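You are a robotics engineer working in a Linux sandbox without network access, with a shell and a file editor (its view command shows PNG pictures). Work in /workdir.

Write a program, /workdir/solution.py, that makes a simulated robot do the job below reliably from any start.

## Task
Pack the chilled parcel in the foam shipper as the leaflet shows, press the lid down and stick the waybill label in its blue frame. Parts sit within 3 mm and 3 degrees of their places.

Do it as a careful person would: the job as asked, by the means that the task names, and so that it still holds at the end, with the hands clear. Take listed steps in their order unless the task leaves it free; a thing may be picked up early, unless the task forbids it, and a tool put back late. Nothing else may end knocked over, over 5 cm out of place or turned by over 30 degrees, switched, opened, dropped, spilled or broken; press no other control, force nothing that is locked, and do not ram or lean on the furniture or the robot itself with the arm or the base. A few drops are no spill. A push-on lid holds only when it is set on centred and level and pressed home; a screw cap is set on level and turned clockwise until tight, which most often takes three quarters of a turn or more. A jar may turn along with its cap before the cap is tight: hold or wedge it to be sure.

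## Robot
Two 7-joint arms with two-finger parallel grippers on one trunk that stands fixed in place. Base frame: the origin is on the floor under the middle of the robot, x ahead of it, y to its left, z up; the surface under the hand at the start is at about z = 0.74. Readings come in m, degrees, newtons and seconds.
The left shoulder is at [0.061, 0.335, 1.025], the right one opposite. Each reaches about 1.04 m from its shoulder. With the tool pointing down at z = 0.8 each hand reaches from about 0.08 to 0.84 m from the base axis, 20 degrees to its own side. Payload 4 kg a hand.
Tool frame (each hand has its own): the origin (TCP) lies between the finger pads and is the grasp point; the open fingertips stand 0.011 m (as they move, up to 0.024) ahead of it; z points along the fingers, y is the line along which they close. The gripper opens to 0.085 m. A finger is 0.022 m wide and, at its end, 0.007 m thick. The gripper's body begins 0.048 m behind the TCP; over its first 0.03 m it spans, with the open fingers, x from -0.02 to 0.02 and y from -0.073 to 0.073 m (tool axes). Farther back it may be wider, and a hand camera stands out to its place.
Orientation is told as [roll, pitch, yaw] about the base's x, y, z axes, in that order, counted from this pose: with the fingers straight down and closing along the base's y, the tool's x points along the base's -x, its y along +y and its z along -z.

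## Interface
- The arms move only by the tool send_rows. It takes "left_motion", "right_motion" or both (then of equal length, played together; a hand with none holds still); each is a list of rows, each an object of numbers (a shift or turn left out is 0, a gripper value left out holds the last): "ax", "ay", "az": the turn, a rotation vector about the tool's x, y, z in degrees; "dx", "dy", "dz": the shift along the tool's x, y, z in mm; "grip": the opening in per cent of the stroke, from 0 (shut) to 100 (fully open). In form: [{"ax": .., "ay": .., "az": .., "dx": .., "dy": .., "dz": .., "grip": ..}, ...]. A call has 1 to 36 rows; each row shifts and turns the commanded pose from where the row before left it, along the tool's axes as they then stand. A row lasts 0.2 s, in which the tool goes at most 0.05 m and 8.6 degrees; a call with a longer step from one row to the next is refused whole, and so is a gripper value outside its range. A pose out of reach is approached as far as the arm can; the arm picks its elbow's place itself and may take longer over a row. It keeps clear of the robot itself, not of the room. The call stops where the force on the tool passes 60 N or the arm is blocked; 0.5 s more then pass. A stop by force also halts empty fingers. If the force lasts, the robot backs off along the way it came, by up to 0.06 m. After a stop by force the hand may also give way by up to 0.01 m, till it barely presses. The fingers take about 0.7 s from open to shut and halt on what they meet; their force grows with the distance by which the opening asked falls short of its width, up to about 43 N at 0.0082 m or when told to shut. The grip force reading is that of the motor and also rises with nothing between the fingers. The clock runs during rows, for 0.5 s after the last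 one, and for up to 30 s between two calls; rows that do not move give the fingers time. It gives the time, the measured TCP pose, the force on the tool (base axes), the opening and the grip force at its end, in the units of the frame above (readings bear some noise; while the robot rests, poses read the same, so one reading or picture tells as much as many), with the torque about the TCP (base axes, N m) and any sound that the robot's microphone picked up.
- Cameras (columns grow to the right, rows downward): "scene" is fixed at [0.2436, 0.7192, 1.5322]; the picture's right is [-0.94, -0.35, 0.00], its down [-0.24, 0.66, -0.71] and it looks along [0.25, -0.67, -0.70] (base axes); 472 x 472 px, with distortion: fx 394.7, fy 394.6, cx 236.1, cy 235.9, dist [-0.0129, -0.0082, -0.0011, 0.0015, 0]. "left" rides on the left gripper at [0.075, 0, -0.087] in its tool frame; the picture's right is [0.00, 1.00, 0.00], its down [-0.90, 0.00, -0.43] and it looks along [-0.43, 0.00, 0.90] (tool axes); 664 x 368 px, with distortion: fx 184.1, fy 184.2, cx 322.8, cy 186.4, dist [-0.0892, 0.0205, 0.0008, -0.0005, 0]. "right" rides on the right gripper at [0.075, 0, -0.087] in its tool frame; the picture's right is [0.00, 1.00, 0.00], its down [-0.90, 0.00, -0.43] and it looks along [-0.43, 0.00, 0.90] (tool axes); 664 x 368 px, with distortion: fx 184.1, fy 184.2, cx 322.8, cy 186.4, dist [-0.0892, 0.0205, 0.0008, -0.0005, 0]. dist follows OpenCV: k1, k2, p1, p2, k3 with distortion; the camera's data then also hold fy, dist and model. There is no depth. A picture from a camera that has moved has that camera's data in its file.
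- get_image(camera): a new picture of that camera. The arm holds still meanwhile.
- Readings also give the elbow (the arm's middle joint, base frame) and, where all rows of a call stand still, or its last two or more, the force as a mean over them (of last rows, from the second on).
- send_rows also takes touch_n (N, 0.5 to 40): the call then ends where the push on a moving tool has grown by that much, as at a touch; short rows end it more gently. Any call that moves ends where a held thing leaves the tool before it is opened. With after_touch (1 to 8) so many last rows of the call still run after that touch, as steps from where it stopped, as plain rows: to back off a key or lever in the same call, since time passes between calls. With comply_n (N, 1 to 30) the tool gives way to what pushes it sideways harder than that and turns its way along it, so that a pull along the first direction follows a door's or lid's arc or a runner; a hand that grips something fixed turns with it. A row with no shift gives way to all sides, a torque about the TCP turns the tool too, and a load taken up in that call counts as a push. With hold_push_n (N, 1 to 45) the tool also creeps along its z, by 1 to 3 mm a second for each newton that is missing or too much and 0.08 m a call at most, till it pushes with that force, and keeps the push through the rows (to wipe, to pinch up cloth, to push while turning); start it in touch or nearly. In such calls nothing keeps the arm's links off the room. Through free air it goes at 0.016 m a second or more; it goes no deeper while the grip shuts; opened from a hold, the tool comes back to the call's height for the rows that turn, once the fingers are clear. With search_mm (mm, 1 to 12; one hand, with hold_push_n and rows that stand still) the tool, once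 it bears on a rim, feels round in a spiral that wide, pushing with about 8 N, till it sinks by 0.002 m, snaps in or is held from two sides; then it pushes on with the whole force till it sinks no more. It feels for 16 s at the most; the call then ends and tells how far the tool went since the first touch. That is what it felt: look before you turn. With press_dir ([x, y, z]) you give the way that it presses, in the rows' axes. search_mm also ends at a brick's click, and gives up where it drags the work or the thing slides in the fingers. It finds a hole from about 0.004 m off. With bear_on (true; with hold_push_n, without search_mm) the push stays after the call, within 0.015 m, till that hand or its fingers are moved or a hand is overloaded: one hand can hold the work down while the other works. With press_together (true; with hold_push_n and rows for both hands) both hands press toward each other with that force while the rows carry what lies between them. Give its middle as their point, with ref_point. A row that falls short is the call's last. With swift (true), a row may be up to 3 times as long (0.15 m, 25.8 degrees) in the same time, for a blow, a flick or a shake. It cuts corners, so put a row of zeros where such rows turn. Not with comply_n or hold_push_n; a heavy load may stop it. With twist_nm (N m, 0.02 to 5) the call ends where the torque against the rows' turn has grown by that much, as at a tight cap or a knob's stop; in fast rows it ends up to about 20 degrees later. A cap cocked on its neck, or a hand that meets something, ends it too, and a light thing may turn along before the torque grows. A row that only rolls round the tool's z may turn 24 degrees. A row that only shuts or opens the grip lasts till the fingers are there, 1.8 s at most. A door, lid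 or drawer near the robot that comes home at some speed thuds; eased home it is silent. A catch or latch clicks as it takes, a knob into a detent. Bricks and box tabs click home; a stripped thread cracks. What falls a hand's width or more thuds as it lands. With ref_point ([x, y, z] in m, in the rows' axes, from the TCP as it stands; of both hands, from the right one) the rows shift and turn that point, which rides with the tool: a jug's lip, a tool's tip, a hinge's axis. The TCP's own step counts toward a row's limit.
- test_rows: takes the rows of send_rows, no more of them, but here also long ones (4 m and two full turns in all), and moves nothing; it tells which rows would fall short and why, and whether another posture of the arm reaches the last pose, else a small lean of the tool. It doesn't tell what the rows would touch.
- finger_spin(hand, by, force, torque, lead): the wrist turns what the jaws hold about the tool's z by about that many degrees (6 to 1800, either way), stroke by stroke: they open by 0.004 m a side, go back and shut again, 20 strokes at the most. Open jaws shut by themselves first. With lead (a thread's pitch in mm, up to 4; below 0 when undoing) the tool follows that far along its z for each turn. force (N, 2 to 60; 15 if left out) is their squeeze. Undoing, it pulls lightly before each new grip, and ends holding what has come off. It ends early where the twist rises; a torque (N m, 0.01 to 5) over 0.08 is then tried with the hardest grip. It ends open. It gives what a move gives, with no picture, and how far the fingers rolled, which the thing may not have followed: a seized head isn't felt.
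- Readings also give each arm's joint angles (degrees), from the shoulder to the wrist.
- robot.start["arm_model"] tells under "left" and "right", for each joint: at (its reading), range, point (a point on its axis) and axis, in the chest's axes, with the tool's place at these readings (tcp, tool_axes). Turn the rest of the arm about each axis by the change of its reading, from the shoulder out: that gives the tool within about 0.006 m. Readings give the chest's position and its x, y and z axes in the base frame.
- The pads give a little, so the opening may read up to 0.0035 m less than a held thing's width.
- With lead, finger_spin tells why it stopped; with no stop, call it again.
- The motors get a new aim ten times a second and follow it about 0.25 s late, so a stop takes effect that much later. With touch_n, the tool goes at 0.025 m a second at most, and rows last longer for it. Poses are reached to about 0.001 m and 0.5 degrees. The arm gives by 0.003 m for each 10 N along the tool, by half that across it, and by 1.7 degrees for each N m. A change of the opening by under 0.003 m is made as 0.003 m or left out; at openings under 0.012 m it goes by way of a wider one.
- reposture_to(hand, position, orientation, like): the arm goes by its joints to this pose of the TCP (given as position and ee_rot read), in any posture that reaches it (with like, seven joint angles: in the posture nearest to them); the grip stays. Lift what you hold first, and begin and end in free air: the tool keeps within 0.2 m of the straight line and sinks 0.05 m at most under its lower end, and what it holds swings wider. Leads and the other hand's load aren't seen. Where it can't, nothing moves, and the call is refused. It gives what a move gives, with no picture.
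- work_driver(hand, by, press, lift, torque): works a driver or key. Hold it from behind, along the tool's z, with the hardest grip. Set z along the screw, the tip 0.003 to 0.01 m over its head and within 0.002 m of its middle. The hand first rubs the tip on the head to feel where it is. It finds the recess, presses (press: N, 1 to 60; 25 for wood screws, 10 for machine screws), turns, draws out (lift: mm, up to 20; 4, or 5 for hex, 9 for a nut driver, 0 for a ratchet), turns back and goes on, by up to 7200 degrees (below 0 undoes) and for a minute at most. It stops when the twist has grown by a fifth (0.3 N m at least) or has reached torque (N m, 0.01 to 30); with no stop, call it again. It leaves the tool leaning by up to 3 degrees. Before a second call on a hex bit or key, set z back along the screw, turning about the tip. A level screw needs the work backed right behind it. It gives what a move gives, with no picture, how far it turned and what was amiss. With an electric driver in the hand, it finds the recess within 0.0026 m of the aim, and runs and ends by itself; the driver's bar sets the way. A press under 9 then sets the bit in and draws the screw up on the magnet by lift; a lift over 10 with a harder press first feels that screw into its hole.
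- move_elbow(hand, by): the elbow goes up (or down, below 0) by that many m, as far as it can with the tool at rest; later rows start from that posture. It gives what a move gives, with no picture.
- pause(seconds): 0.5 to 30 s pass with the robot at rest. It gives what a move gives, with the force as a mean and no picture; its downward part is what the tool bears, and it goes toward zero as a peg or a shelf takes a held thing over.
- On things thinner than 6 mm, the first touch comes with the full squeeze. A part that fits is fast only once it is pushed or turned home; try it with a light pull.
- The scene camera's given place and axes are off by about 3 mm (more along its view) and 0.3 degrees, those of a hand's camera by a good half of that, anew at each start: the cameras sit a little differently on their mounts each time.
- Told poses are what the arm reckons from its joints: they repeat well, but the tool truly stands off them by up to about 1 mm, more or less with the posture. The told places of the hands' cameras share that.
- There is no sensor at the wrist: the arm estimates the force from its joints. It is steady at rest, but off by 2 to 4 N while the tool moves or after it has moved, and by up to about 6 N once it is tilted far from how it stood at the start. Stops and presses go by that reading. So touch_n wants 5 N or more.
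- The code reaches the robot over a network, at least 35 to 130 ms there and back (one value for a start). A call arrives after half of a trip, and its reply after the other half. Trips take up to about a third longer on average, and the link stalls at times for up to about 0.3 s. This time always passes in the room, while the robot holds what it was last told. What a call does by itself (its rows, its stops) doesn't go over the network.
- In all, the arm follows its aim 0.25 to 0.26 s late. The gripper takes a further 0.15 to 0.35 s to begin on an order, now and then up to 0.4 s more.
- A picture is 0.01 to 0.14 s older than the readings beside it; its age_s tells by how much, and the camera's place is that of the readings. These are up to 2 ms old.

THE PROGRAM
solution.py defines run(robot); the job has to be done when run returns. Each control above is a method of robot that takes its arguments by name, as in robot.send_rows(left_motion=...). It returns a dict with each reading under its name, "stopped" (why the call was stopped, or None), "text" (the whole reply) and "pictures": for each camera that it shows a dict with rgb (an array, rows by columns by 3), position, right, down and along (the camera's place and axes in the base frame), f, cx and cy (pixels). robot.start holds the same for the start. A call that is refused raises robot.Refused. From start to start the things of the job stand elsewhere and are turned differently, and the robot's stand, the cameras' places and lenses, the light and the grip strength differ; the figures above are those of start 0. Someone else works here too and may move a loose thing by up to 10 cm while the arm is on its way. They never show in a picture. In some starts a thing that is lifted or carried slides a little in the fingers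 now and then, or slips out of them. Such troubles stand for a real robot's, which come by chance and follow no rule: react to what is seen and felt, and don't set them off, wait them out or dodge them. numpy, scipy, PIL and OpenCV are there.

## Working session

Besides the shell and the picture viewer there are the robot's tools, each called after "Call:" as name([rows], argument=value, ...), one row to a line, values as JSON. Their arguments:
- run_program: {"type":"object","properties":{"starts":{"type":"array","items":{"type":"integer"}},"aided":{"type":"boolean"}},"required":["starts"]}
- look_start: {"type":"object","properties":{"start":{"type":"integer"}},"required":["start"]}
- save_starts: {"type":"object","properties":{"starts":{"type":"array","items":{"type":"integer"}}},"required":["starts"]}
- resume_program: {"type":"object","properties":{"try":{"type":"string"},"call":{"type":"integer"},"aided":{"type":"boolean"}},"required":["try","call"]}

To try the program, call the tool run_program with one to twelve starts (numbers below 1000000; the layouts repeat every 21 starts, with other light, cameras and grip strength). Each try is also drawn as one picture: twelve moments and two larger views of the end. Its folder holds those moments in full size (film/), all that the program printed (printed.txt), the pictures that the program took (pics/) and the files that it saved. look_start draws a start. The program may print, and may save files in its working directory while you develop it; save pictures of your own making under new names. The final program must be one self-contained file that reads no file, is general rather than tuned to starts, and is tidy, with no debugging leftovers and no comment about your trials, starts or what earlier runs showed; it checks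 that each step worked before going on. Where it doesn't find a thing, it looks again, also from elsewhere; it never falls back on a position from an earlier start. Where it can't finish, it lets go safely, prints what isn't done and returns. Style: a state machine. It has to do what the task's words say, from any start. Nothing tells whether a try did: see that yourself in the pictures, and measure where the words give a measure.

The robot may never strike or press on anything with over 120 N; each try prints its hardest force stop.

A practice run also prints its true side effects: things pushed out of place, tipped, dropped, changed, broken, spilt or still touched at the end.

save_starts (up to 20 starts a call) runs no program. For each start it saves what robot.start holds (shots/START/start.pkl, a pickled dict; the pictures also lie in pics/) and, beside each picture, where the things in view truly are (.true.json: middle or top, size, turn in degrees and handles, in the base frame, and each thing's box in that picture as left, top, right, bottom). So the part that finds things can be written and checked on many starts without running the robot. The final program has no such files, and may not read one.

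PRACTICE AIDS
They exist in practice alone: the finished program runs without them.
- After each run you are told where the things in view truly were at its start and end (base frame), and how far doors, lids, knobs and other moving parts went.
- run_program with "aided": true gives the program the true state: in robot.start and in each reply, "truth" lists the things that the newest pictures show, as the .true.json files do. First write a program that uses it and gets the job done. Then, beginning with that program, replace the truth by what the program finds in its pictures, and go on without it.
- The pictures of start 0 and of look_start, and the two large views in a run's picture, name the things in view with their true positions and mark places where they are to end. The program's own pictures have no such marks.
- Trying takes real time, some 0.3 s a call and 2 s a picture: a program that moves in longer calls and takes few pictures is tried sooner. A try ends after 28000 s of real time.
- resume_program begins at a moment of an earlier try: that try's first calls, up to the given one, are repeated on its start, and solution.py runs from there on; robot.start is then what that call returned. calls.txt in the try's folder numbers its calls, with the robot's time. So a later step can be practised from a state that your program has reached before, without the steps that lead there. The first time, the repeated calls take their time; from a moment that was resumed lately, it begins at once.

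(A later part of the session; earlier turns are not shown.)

View /workdir/v/slips.png

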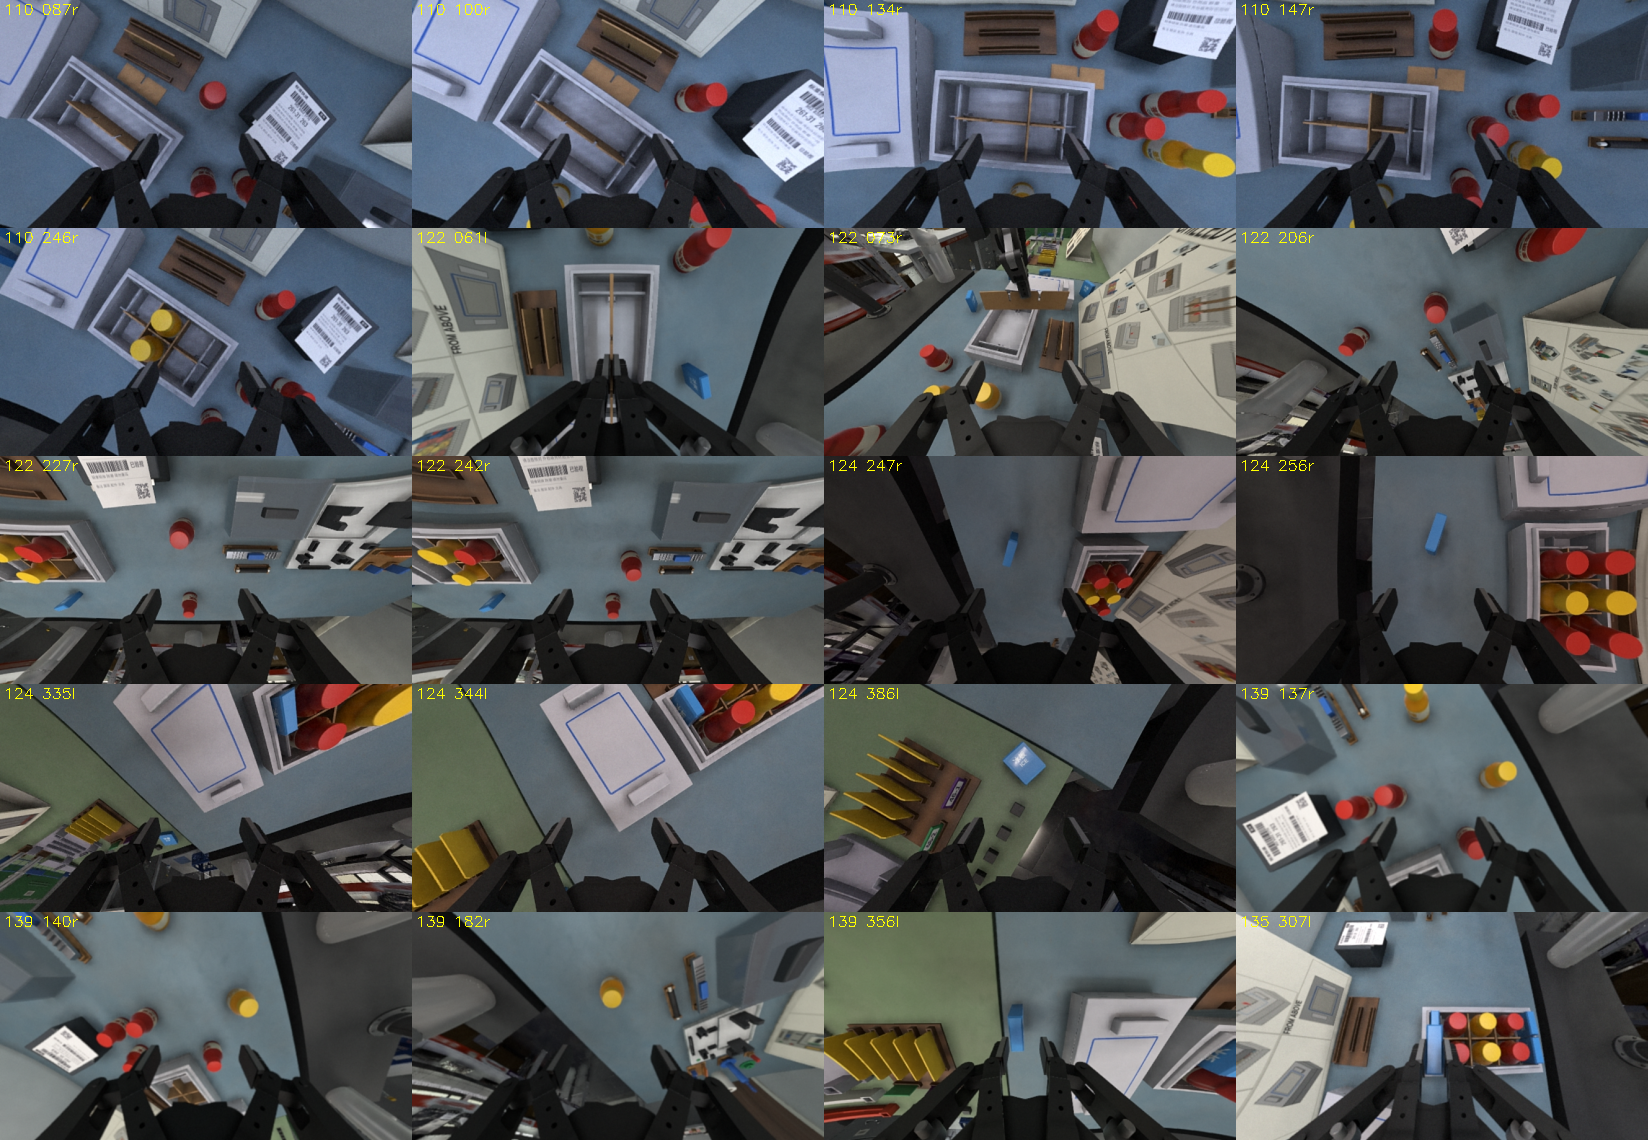

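```bash
cd /workdir; cat src/p69_fallen.py
```

```text
# ---------------------------------------------------------------- finding what has fallen

def skin(pieces, count=600):
    """Points spread evenly over convex pieces, and their outward normals, as long as the area that each stands for."""
    hulls = [spatial.ConvexHull(piece) for piece in pieces]
    a, b, c = np.vstack([hull.points[hull.simplices] for hull in hulls]).transpose(1, 0, 2)
    areas = np.r_[0, np.cumsum(np.linalg.norm(np.cross(b - a, c - a), axis=1) / 2)]
    share, face = np.modf(np.interp(np.arange(0.5, count) / count * areas[-1], areas, np.arange(len(areas))))
    face, mix = face.astype(int), (np.arange(count) * 0.618034 % 1)[:, None]
    points = a[face] + np.sqrt(share)[:, None] * ((b - a)[face] * mix + (c - a)[face] * (1 - mix))
    return points, np.vstack([hull.equations[:, :3] for hull in hulls])[face] * areas[-1] / count


class Look:
    """How a kind of part looks however it lies: its convex pieces, the mask of its colour, and the marks
    on it, which are dark in the picture plane `plane` and tell its top from its bottom."""

    # The search's rounds: how many poses go on, their steps in metres, the pictures' blur, every which point counts.
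    ROUNDS = ((400, 0.012, 3, 7), (120, 0.006, 2, 5), (40, 0.003, 1, 3), (12, 0.0012, 0.5, 1), (4, 0.0005, 0.5, 1))

    def __init__(self, kind, pieces, mask, plane, marks):
        self.kind, self.mask, self.plane, self.middle = kind, mask, plane, UP * kind.height / 2
        self.marks = np.array(marks) - self.middle
        points, normals = skin(pieces)
        coloured = spatial.distance.cdist(points, marks).min(1) > (0.004 if kind.period else 0.012)
        self.points, self.normals = points[coloured] - self.middle, normals[coloured]
        self.levers = np.sqrt(self.points.var(0).sum() - self.points.var(0))

    def evidence(self, view, bare, known):
        """For each pixel: 1 if it shows the colour and no known thing explains that, -1 if the part can't be there,
        and about 0 where it may be hidden."""
        alike = [t.corners() for t in known if t.kind in LOOKS and LOOKS[t.kind].mask == self.mask]
        mask = view.plane(self.mask)
        return view.without(alike).clear * (mask - (1 - mask) * (0.25 + 0.75 * bare.clear))

    def overlaps(self, sights, centres, turns, every):
        """For each view and pose: the evidence summed over the part's picture, and that picture's area."""
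        points = centres[:, None] + self.points[::every] @ turns.transpose(0, 2, 1)
        normals = self.normals[::every] @ turns.transpose(0, 2, 1)
        sunk, sums = (np.minimum(points[..., 2].min(1) - TABLE, 0) / 0.01) ** 2, []
        for view, evidence in sights:
            rays = view.camera.p - points
            weights = np.maximum((rays * normals).sum(-1), 0) / np.linalg.norm(rays, axis=-1) ** 3
            values = view.sample(evidence, view.project(points)) - sunk[:, None]
            sums.append(((weights * values).sum(1), weights.sum(1)))
        return np.array(sums).transpose(1, 0, 2)

    def find(self, views, room, area, sought=None, glimpse=False):
        """The pose of such a part in the area, or None. The things in the room are known, but for the sought one.
        Two views must show it; for a `glimpse`, one that shows it well will do."""
        known = [thing for thing in room.things if thing is not sought]
        cover = [t.pose.at(body.corners) for t in known if t.kind is not RACK for body in t.kind.bodies
                 if body.corners[:, 2].max() > FLOOR]
        bare = [view.without(cover) for view in views]
        rng, maps = np.random.default_rng(0), [self.evidence(*pair, known) for pair in zip(views, bare)]
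        grid = np.mgrid[area[0]:area[1]:0.008, area[2]:area[3]:0.008, TABLE:TABLE + 0.11:10j].reshape(3, -1).T
        columns, blurred = grid.reshape(-1, 10, 3), [cv2.GaussianBlur(image.clip(0), (0, 0), 4) for image in maps]
        votes = np.array([view.sample(image, view.project(columns)) for view, image in zip(views, blurred)])
        votes = (votes.sum(0) - votes.max(0)).ravel() ** 3 + 1e-12
        centres = grid[rng.choice(len(grid), 1500, p=votes / votes.sum())]
        turns = Rotation.random(1500, rng).as_matrix()
        for keep, step, blur, every in self.ROUNDS:
            sights = [(view, cv2.GaussianBlur(image, (0, 0), blur)) for view, image in zip(views, maps)]
            best = self.overlaps(sights, centres, turns, every)[0].sum(0)
            order = np.argsort(-best)[:keep]
            centres, turns, best = centres[order], turns[order], best[order]
            for _ in range(60):
                steps = step * rng.normal(size=(keep, 6)) * (rng.random((keep, 6)) < 0.5)
                tried = (np.clip(centres + steps[:, :3], grid[0], grid[-1] + 0.02 * UP),
                         turns @ Rotation.from_rotvec(steps[:, 3:] / self.levers).as_matrix())
                score = self.overlaps(sights, *tried, every)[0].sum(0)
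                better = score > best
                centres[better], turns[better], best[better] = tried[0][better], tried[1][better], score[better]
        k = np.argmax(best)
        found = Pose(centres[k], turns[k])
        shown = np.sort(np.divide(*self.overlaps(sights, centres, turns, 1)[..., k]))
        seen = shown[-2] > 0.12 or glimpse and shown[-1] > 0.6
        if not seen or room.gaps(found.at(self.points), sought).min() > 0.012:
            return None
        fitted = not glimpse and self.fit_edges(found, views, room, sought)
        ways = [(fitted or found) @ Pose(R=turn((1, 0, 0), flip)) for flip in (0, 180)[:2 if self.kind.period else 1]]
        found = min(ways, key=lambda way: self.marks_brightness(way, bare) - 20 * way.R[2, 2])
        return self.at_rest(found, 4 if fitted else 8.5)

    def fit_edges(self, middle, views, room, sought):
        """A rounded part has no edges that would place it better than its colour does."""
        return None

    def marks_brightness(self, middle, views):
        """How bright the spots are at which the marks would be, above all in the views where nothing can hide them."""
        samples = []
        for view in views:
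            uv = view.project(middle.at(self.marks[self.marks[:, 1] * middle.local(view.camera.p)[1] >= 0]))
            samples.append((view.sample(view.plane(self.plane), uv), view.sample(view.clear, uv) + 0.02))
        values, weights = np.hstack(samples)
        return np.average(values, weights=weights)

    def at_rest(self, middle, doubt):
        """The pose of a part with this middle: flat on the table if it is so within `doubt` degrees, and never tilted
        into the table. A bottle is turned so that its y is level."""
        R = middle.R if self.kind.period else middle.R @ turn(UP, bearing(middle.R[2]))
        up = np.sign(R[2]) * np.eye(3)[np.argmax(np.abs(R[2]))]
        righting = Rotation.align_vectors([R[2]], [up])[0].as_rotvec()
        gap, flat_gap = (middle.p[2] - TABLE + ((self.kind.corners - self.middle) @ v).min() for v in (R[2], up))
        if np.linalg.norm(righting) < np.radians(doubt) and flat_gap < 0.005:
            middle = middle.raised(-flat_gap)
        else:
            righting *= np.clip(-gap / max(flat_gap - gap, 0.001), 0, 1)
        return Pose(middle.p, R @ Rotation.from_rotvec(righting).as_matrix()) @ Pose(-self.middle)


class CardLook(Look):
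    """How a divider looks. Its marks are its slots, which begin at the height `bottom`."""

    def __init__(self, kind, slots, bottom):
        marks = [(x, 0, bottom + z) for x in slots for z in np.arange(0.002, 0.02, 0.002)]
        super().__init__(kind, [kind.corners], "is card", "brown", marks)

    def fit_edges(self, middle, views, room, sought):
        """The pose of its middle by those of its edges that nothing hides, or None if too few of them agree."""
        def fit_from(guess):
            def shape(eye):
                edges = silhouette("tan", [self.kind.corners - self.middle], eye)
                return [edges.only(~room.hides(guess.at(edges.points), guess.at(eye), sought))]

            free = freedoms(*[("shift", axis, 0.008) for axis in guess.R.T], *zip(3 * ["turn"], guess.R.T, (20, 5, 5)))
            return Fit(shape, guess, views, free, reaches=(6, 4, 3, 2, 2))

        best = max((fit_from(middle @ Pose(R=turn((1, 0, 0), lean))) for lean in (0, 15, -15)),
                   key=lambda fit: (2 * fit.share - 1) * fit.seen)
        return best.pose if best.good(0.65) else None

    def marks_brightness(self, middle, views):
        """How bright the slots would be against the card beside them."""
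        lines = middle.at(self.marks + np.outer(np.arange(-7, 8), (0.001, 0, 0))[:, None])
        profile = np.mean([view.sample(view.plane(self.plane), view.project(lines)).mean(1) for view in views], 0)
        return 10 * (profile[4:-4] - np.minimum(profile[:-8], profile[8:])).min()


WHOLE_BOTTLE = [BOTTLE_PIECES[0], np.vstack([BOTTLE_PIECES[1], circle(0.026, 0)])]
LOOKS = {
    CHILLI: Look(CHILLI, WHOLE_BOTTLE, "is red", "red", circle(0.026, 0.022)),
    HONEY: Look(HONEY, WHOLE_BOTTLE, "is yellow", "yellow", circle(0.026, 0.022)),
    BRICK: Look(BRICK, BRICK_PIECES, "is ice", "blue",
                np.mgrid[-0.012:0.012:7j, -0.0095:0.0095:2j, 0.044:0.056:5j].reshape(3, -1).T),
    LONG_DIVIDER: CardLook(LONG_DIVIDER, (-0.030, 0.030), 0.022),
    SHORT_DIVIDER: CardLook(SHORT_DIVIDER, (0.0,), 0.0),
}


# ---------------------------------------------------------------- taking up what has fallen

class Hold:
    """A line across which a part can be pinched, its width there and the spots to pinch. The hand may lean from
    that line by each of the `leans`, and its fingertips reach past the spot by each of the `bites`."""

    def __init__(self, across, width, spots, leans=(0,), bites=(0.012, 0.006, 0.0035)):
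        self.across, self.width, self.spots, self.bites = across, width, spots, bites
        self.leans = mirrored(leans)


def mirrored(values):
    return sorted({side * value for value in values for side in SIDES})


def card_holds(stations):
    """A divider is pinched by its faces or by its long edges."""
    xs = mirrored(stations)
    return [Hold((0, 1, 0), 0.003, [(x, 0, 0.026) for x in xs], (0, 13, 26, 38, 50), (0.012, 0.006, 0.002)),
            Hold((0, 0, 1), 0.044, [(x, 0, 0.022) for x in xs], (0, 7, 14, 26), (0.012, 0.006, 0.0035, 0.002, 0.0005))]


BOTTLE_HOLDS = [Hold(heading(side), 0.052, [(0, 0, 0.015), (0, 0, 0.028)]) for side in range(0, 180, 30)]
HOLDS = {
    CHILLI: BOTTLE_HOLDS,
    HONEY: BOTTLE_HOLDS,
    BRICK: [Hold((1, 0, 0), 0.055, [(0, 0, 0.012), (0, 0, 0.022)]),
            Hold((0, 1, 0), 0.019, [(x, 0, 0.014) for x in (-0.014, 0, 0.014)])],
    LONG_DIVIDER: card_holds((0, 0.05, 0.066, 0.078)),
    SHORT_DIVIDER: card_holds((0.015, 0.032, 0.047)),
}


def pinches(thing):
    """Grasps of a fallen part. The fingers come from as straight above as the line across it allows, pitched about
    that line and leaning from it. They tip a card that they take by its faces square to the pads."""
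    down = -thing.pose.R[2]
    for hold, side in itertools.product(HOLDS[thing.kind], SIDES):
        y, width = side * np.array(hold.across), hold.width
        if abs(down @ y) > 0.92:
            continue
        z = unit(down - (down @ y) * y)
        axes = np.column_stack([np.cross(y, z), y, z])
        for spot, lean, pitch, bite in itertools.product(hold.spots, hold.leans, mirrored((0, 20, 40)), hold.bites):
            reach = bite + width / 2 * abs(np.sin(np.radians(lean))) - 0.011 * abs(np.sin(np.radians(pitch)))
            tool = Pose(spot, axes) @ Pose(reach * UP, turn((0, 1, 0), pitch)) @ Pose(-tip_ahead(width) * UP)
            askew = Pose(spot, turn(axes[:, 0], lean)) @ Pose(-np.array(spot))
            tool, tipped = (tool, askew) if width < 0.01 else (askew @ tool, Pose())
            cost = 300 * (0.012 - bite) + 0.006 / bite + (pitch / 20) ** 2 + (lean / 10) ** 2 + 30 * abs(spot[0])
            least = round(width + 0.017 + 0.036 * np.sin(np.radians(tipped.tilt)), 3)
            for opening, more in ((least, 4), (least + 0.012, 0))[:1 + (width < 0.01)]:
                yield Grasp(tool, width, opening, width + 0.011, 0.04, cost + more, tipped)


def clear_pinches(room, thing):
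    """The pinches of a fallen part that haven't failed, and in which the fingers shut on nothing else.
    As they shut, they may scrape along the table."""
    cards = [other.pose.at(LOOKS[other.kind].points + LOOKS[other.kind].middle)
             for other in room.things if other.kind in DIVIDERS and other is not thing]
    for grasp in pinches(thing):
        tool, faces = grasp.on(thing), jaw_faces(grasp.opening)
        gaps = room.gaps(tool.at(hand_points(max(grasp.width - 0.006, 0))), thing, 0.001)
        if (gaps[0] > -0.003 and gaps[1:].min() > -0.0016 and not thing.tries(tool)
                and all((tool.local(card) @ faces[:, :3].T + faces[:, 3]).max(1).min() > 0.003 for card in cards)):
            yield grasp


def hands_apart(held, taken):
    """The least gap between a hand that has a part in one grasp and a hand that comes to take it in another."""
    holder = held.tool.at(np.vstack([hand_points(held.release) - back * UP for back in (0, 0.01)]))
    taker = taken.tool.at(np.vstack([hand_points(taken.opening) - back * UP for back in (0, 0.01, 0.03)]))
    return spatial.distance.cdist(holder, taker).min()


def meeting(room, giving, taking):
    """The part's pose in which one plan's hand best passes it to the other's, and the effort of both."""
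    plans, thing = (giving, taking), giving.thing
    square = Rotation.align_vectors([(0.2, -0.7 * plan.arm.kinematics.outward, -0.7) for plan in plans],
                                    [plan.grasp.tool.R[:, 2] for plan in plans])[0]
    options = []
    for x, *angles in itertools.product((0.46, 0.56), (0, 25, -25), (0, -25, -50, 25), (0, 30, -30)):
        pose = Pose((x, 0, 0.96), (Rotation.from_euler("xyz", angles, degrees=True) * square).as_matrix())
        pose = pose @ Pose(-UP * thing.kind.height / 2)
        cost = sum(effort(room, plan.arm, pose @ plan.grasp.tool, plan.grasp.opening, thing) for plan in plans)
        options.append((cost, pose))
    for cost, pose in sorted(options, key=first)[:6]:
        body = giving.arm.body(pose @ giving.grasp.tool, giving.release)
        coming = pose @ taking.grasp.tool @ Pose(-0.09 * UP)
        if np.isfinite(cost + taking.arm.crowding(coming, taking.grasp.opening, [body])):
            return cost, pose
    return np.inf, None


def rescue_plan(room, arms, thing, target, place):
    """The easiest way to pack a fallen part: in the grasp that takes it up, or else with the other hand. Or None."""
    grasps = list(clear_pinches(room, thing))
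    usual = [] if thing.kind in DIVIDERS else GRASPS[thing.kind]
    direct = best_plan(room, arms, thing, usual + grasps, target, place)
    if direct or len(arms) < 2:
        return direct
    picks = [Plan(arm, thing, grasp, None, 0, grasp.cost + pick_effort(room, arm, thing, grasp))
             for arm in arms for grasp in grasps]
    puts = [plan for arm in arms for grasp in GRASPS[thing.kind] if not grasp.tipped.tilt
            for plan in [best_put(room, arm, thing, grasp, target, place)] if np.isfinite(plan.cost)]
    pairs = sorted(((pick.cost + put.cost, pick, put) for pick in picks for put in puts
                    if np.isfinite(pick.cost) and pick.arm is not put.arm), key=first)
    pairs, options = (pair for pair in pairs if hands_apart(pair[1].grasp, pair[2].grasp) > 0.015), []
    for cost, pick, put in itertools.islice(pairs, 24):
        extra, pose = meeting(room, pick, put)
        options.append((cost + extra, pick, put, pose))
    cost, pick, put, pose = min(options, key=first, default=(np.inf, None, None, None))
    if not np.isfinite(cost):
        return None
    pick.place, pick.sequel = Place(thing.kind, pose, packed=False), put
    return pick


def free_shifts(room, thing):
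    """The level shifts by which a fallen part can be slid, each with a cost that is low where it can be pinched."""
    look, middle = LOOKS[thing.kind], thing.middle()
    points = thing.pose.at(look.points[::3] + look.middle)
    least = min(room.gaps(points, thing).min(), 0) - 0.002
    ends = middle + np.outer(SIDES, thing.pose.R[:, 0]) * max(thing.kind.size - 0.03, 0)
    ends[:, 2] = TABLE + 0.01
    hands = [grasp.on(thing).at(hand_points(grasp.opening)) for grasp in pinches(thing)]
    hands = [hand for hand in hands if TABLE < hand[:, 2].min()]
    hands = hands[::len(hands) // 60 + 1]
    for side in [*range(0, 360, 15), *(end + off for end in (0, 180) for off in (-7, -3, 3, 7))]:
        for shift in np.outer(np.arange(0.01, 0.2, 0.01), heading(thing.pose.yaw + side)):
            if room.gaps(points + shift, thing).min() < least:
                break
            free = max(room.gaps(end[None] + shift, thing, 0.07)[1:].min() for end in ends)
            fitting = sum(room.gaps(hand + shift, thing, 0.004)[1:].min() > 0.003 for hand in hands)
            remote = max(abs(middle[0] + shift[0] - 0.52) - 0.18, 0)
            yield 30 * np.linalg.norm(shift) - 400 * free + 40 / (1 + fitting / 3) + 200 * remote, shift


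def drag_spots(room, thing):
    """Where the fingertips can slide a fallen part from, each spot with its cost and the way that it demands:
    on the part's top or, better, on the table or rack behind one of a divider's edges."""
    look, kind = LOOKS[thing.kind], thing.kind
    tops = thing.pose.at(look.points + look.middle)[unit(look.normals) @ thing.pose.R[2] > 0.7]
    tops = sorted(((40 + 150 * np.hypot(*(top - thing.middle())[:2]), top, 0 * UP) for top in tops), key=first)
    yield from tops[::len(tops) // 8 + 1]
    along = unit(thing.pose.R[:, 0] * [1, 1, 0])
    across, half = np.cross(UP, along), np.abs((thing.corners() - thing.middle()) @ np.cross(UP, along)).max()
    pushes = [(along, kind.corners[:, 0].max(), across * off) for off in np.linspace(-half, half, 11)]
    for side, (way, back, aside) in itertools.product(SIDES, pushes + [(across, half, 0 * UP)]):
        spot = thing.middle() + aside - side * (back + 0.018) * way
        if kind in DIVIDERS:
            yield 150 * np.linalg.norm(aside), np.r_[spot[:2], room.ground(spot)], side * way


def drag_plan(room, arms, thing):
    """How to slide a fallen part to where it lies freer: the arm, its first pose and the level shift. Or None."""
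    shifts, options = sorted(free_shifts(room, thing), key=first), []
    for cost, spot, way in drag_spots(room, thing):
        ways = [(more, shift + 0.01 * way) for more, shift in shifts if unit(shift) @ way >= 0.98 * way.any()][:40]
        for side, pitch in itertools.product(range(0, 360, 30), (0, 7, 25, 45)):
            pad = fingertips(spot, hand_axes(thing.pose.yaw + side, pitch))
            if not thing.tries(pad) and room.gaps(pad.at(hand_points(0.0)), thing, 0.001).min() > -0.001:
                options += [(cost + more + pitch / 8, pad, shift) for more, shift in ways]
    plans = []
    for cost, pad, shift in sorted(options, key=first):
        swept = (pad.at(hand_points(0.0)) + np.linspace(0, shift, 8)[:, None]).reshape(-1, 3)
        if room.gaps(swept, thing, 0.001).min() > -0.001:
            strains = [max(effort(room, arm, pose, 0.0, thing, -0.001) for pose in (pad, pad.moved(shift)))
                       for arm in arms]
            plans += [(cost + strain / 2, arm, pad, shift) for strain, arm in zip(strains, arms) if np.isfinite(strain)]
        if len(plans) > 60:
            break
    return min(plans, key=first)[1:] if plans else None
```

```bash
cd /workdir; grep -n -i "brick" src/p05*.py src/p40*.py src/p45*.py src/p60*.py src/p68*.py | cut -c1-190; cd runs; python3 - <<'E'
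import cv2,numpy as np
ims=[]
for s,n in [('124','386l'),('124','389l'),('124','411r'),('124','423l')]:
    im=cv2.imread(f'098_start{s}/pics/{n[:3]}_{"left" if n[3]=="l" else "right"}.png'); cv2.putText(im,s+' '+n,(3,14),0,0.5,(0,255,255)); ims.append(im)
cv2.imwrite('/workdir/v/b124.png',np.vstack([np.hstack(ims[i:i+2]) for i in range(0,4,2)]))
E
```

```text
src/p05_const.py:5:CROSS_WALL = 0.093                      # the walls between the bottles' bay and the brick pockets
src/p40_kinds.py:84:BRICK_PIECES = [np.vstack([slab((0.0272, 0.0093), 0.0025, 0.0655), slab((0.0247, 0.0068), 0, 0.068)])]
src/p40_kinds.py:142:BRICK = Kind("ice brick", [Body((0.0275, 0.0095), 0, 0.068)],
src/p40_kinds.py:143:             lambda eye: [silhouette("blue", BRICK_PIECES, eye, 0.002)],
src/p60_plan.py:17:           + [Place(BRICK, Pose.flat(0.1075 * a, 0.030 * b, FLOOR, 90), (-0.002 * a, -0.0005 * b, 0))
src/p60_plan.py:65:    BRICK: [top_grasp(BRICK, 0.019, opening, 0.026, 0.0495, side, pitch, x, cost=cost)
src/p60_plan.py:73:    BRICK: [top_grasp(BRICK, 0.055, 0.075, 0.07, 0.04, side, pitch) for side in (90, 270) for pitch in PITCHES]
src/p60_plan.py:74:    + [top_grasp(BRICK, 0.019, 0.036, 0.03, 0.0495, side, pitch, x, lean, pivot=0.059)
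src/p68_find.py:5:STOCK = {LID: 1, LABEL: 1, CHILLI: 4, HONEY: 2, BRICK: 4, LONG_DIVIDER: 1, SHORT_DIVIDER: 2}
```

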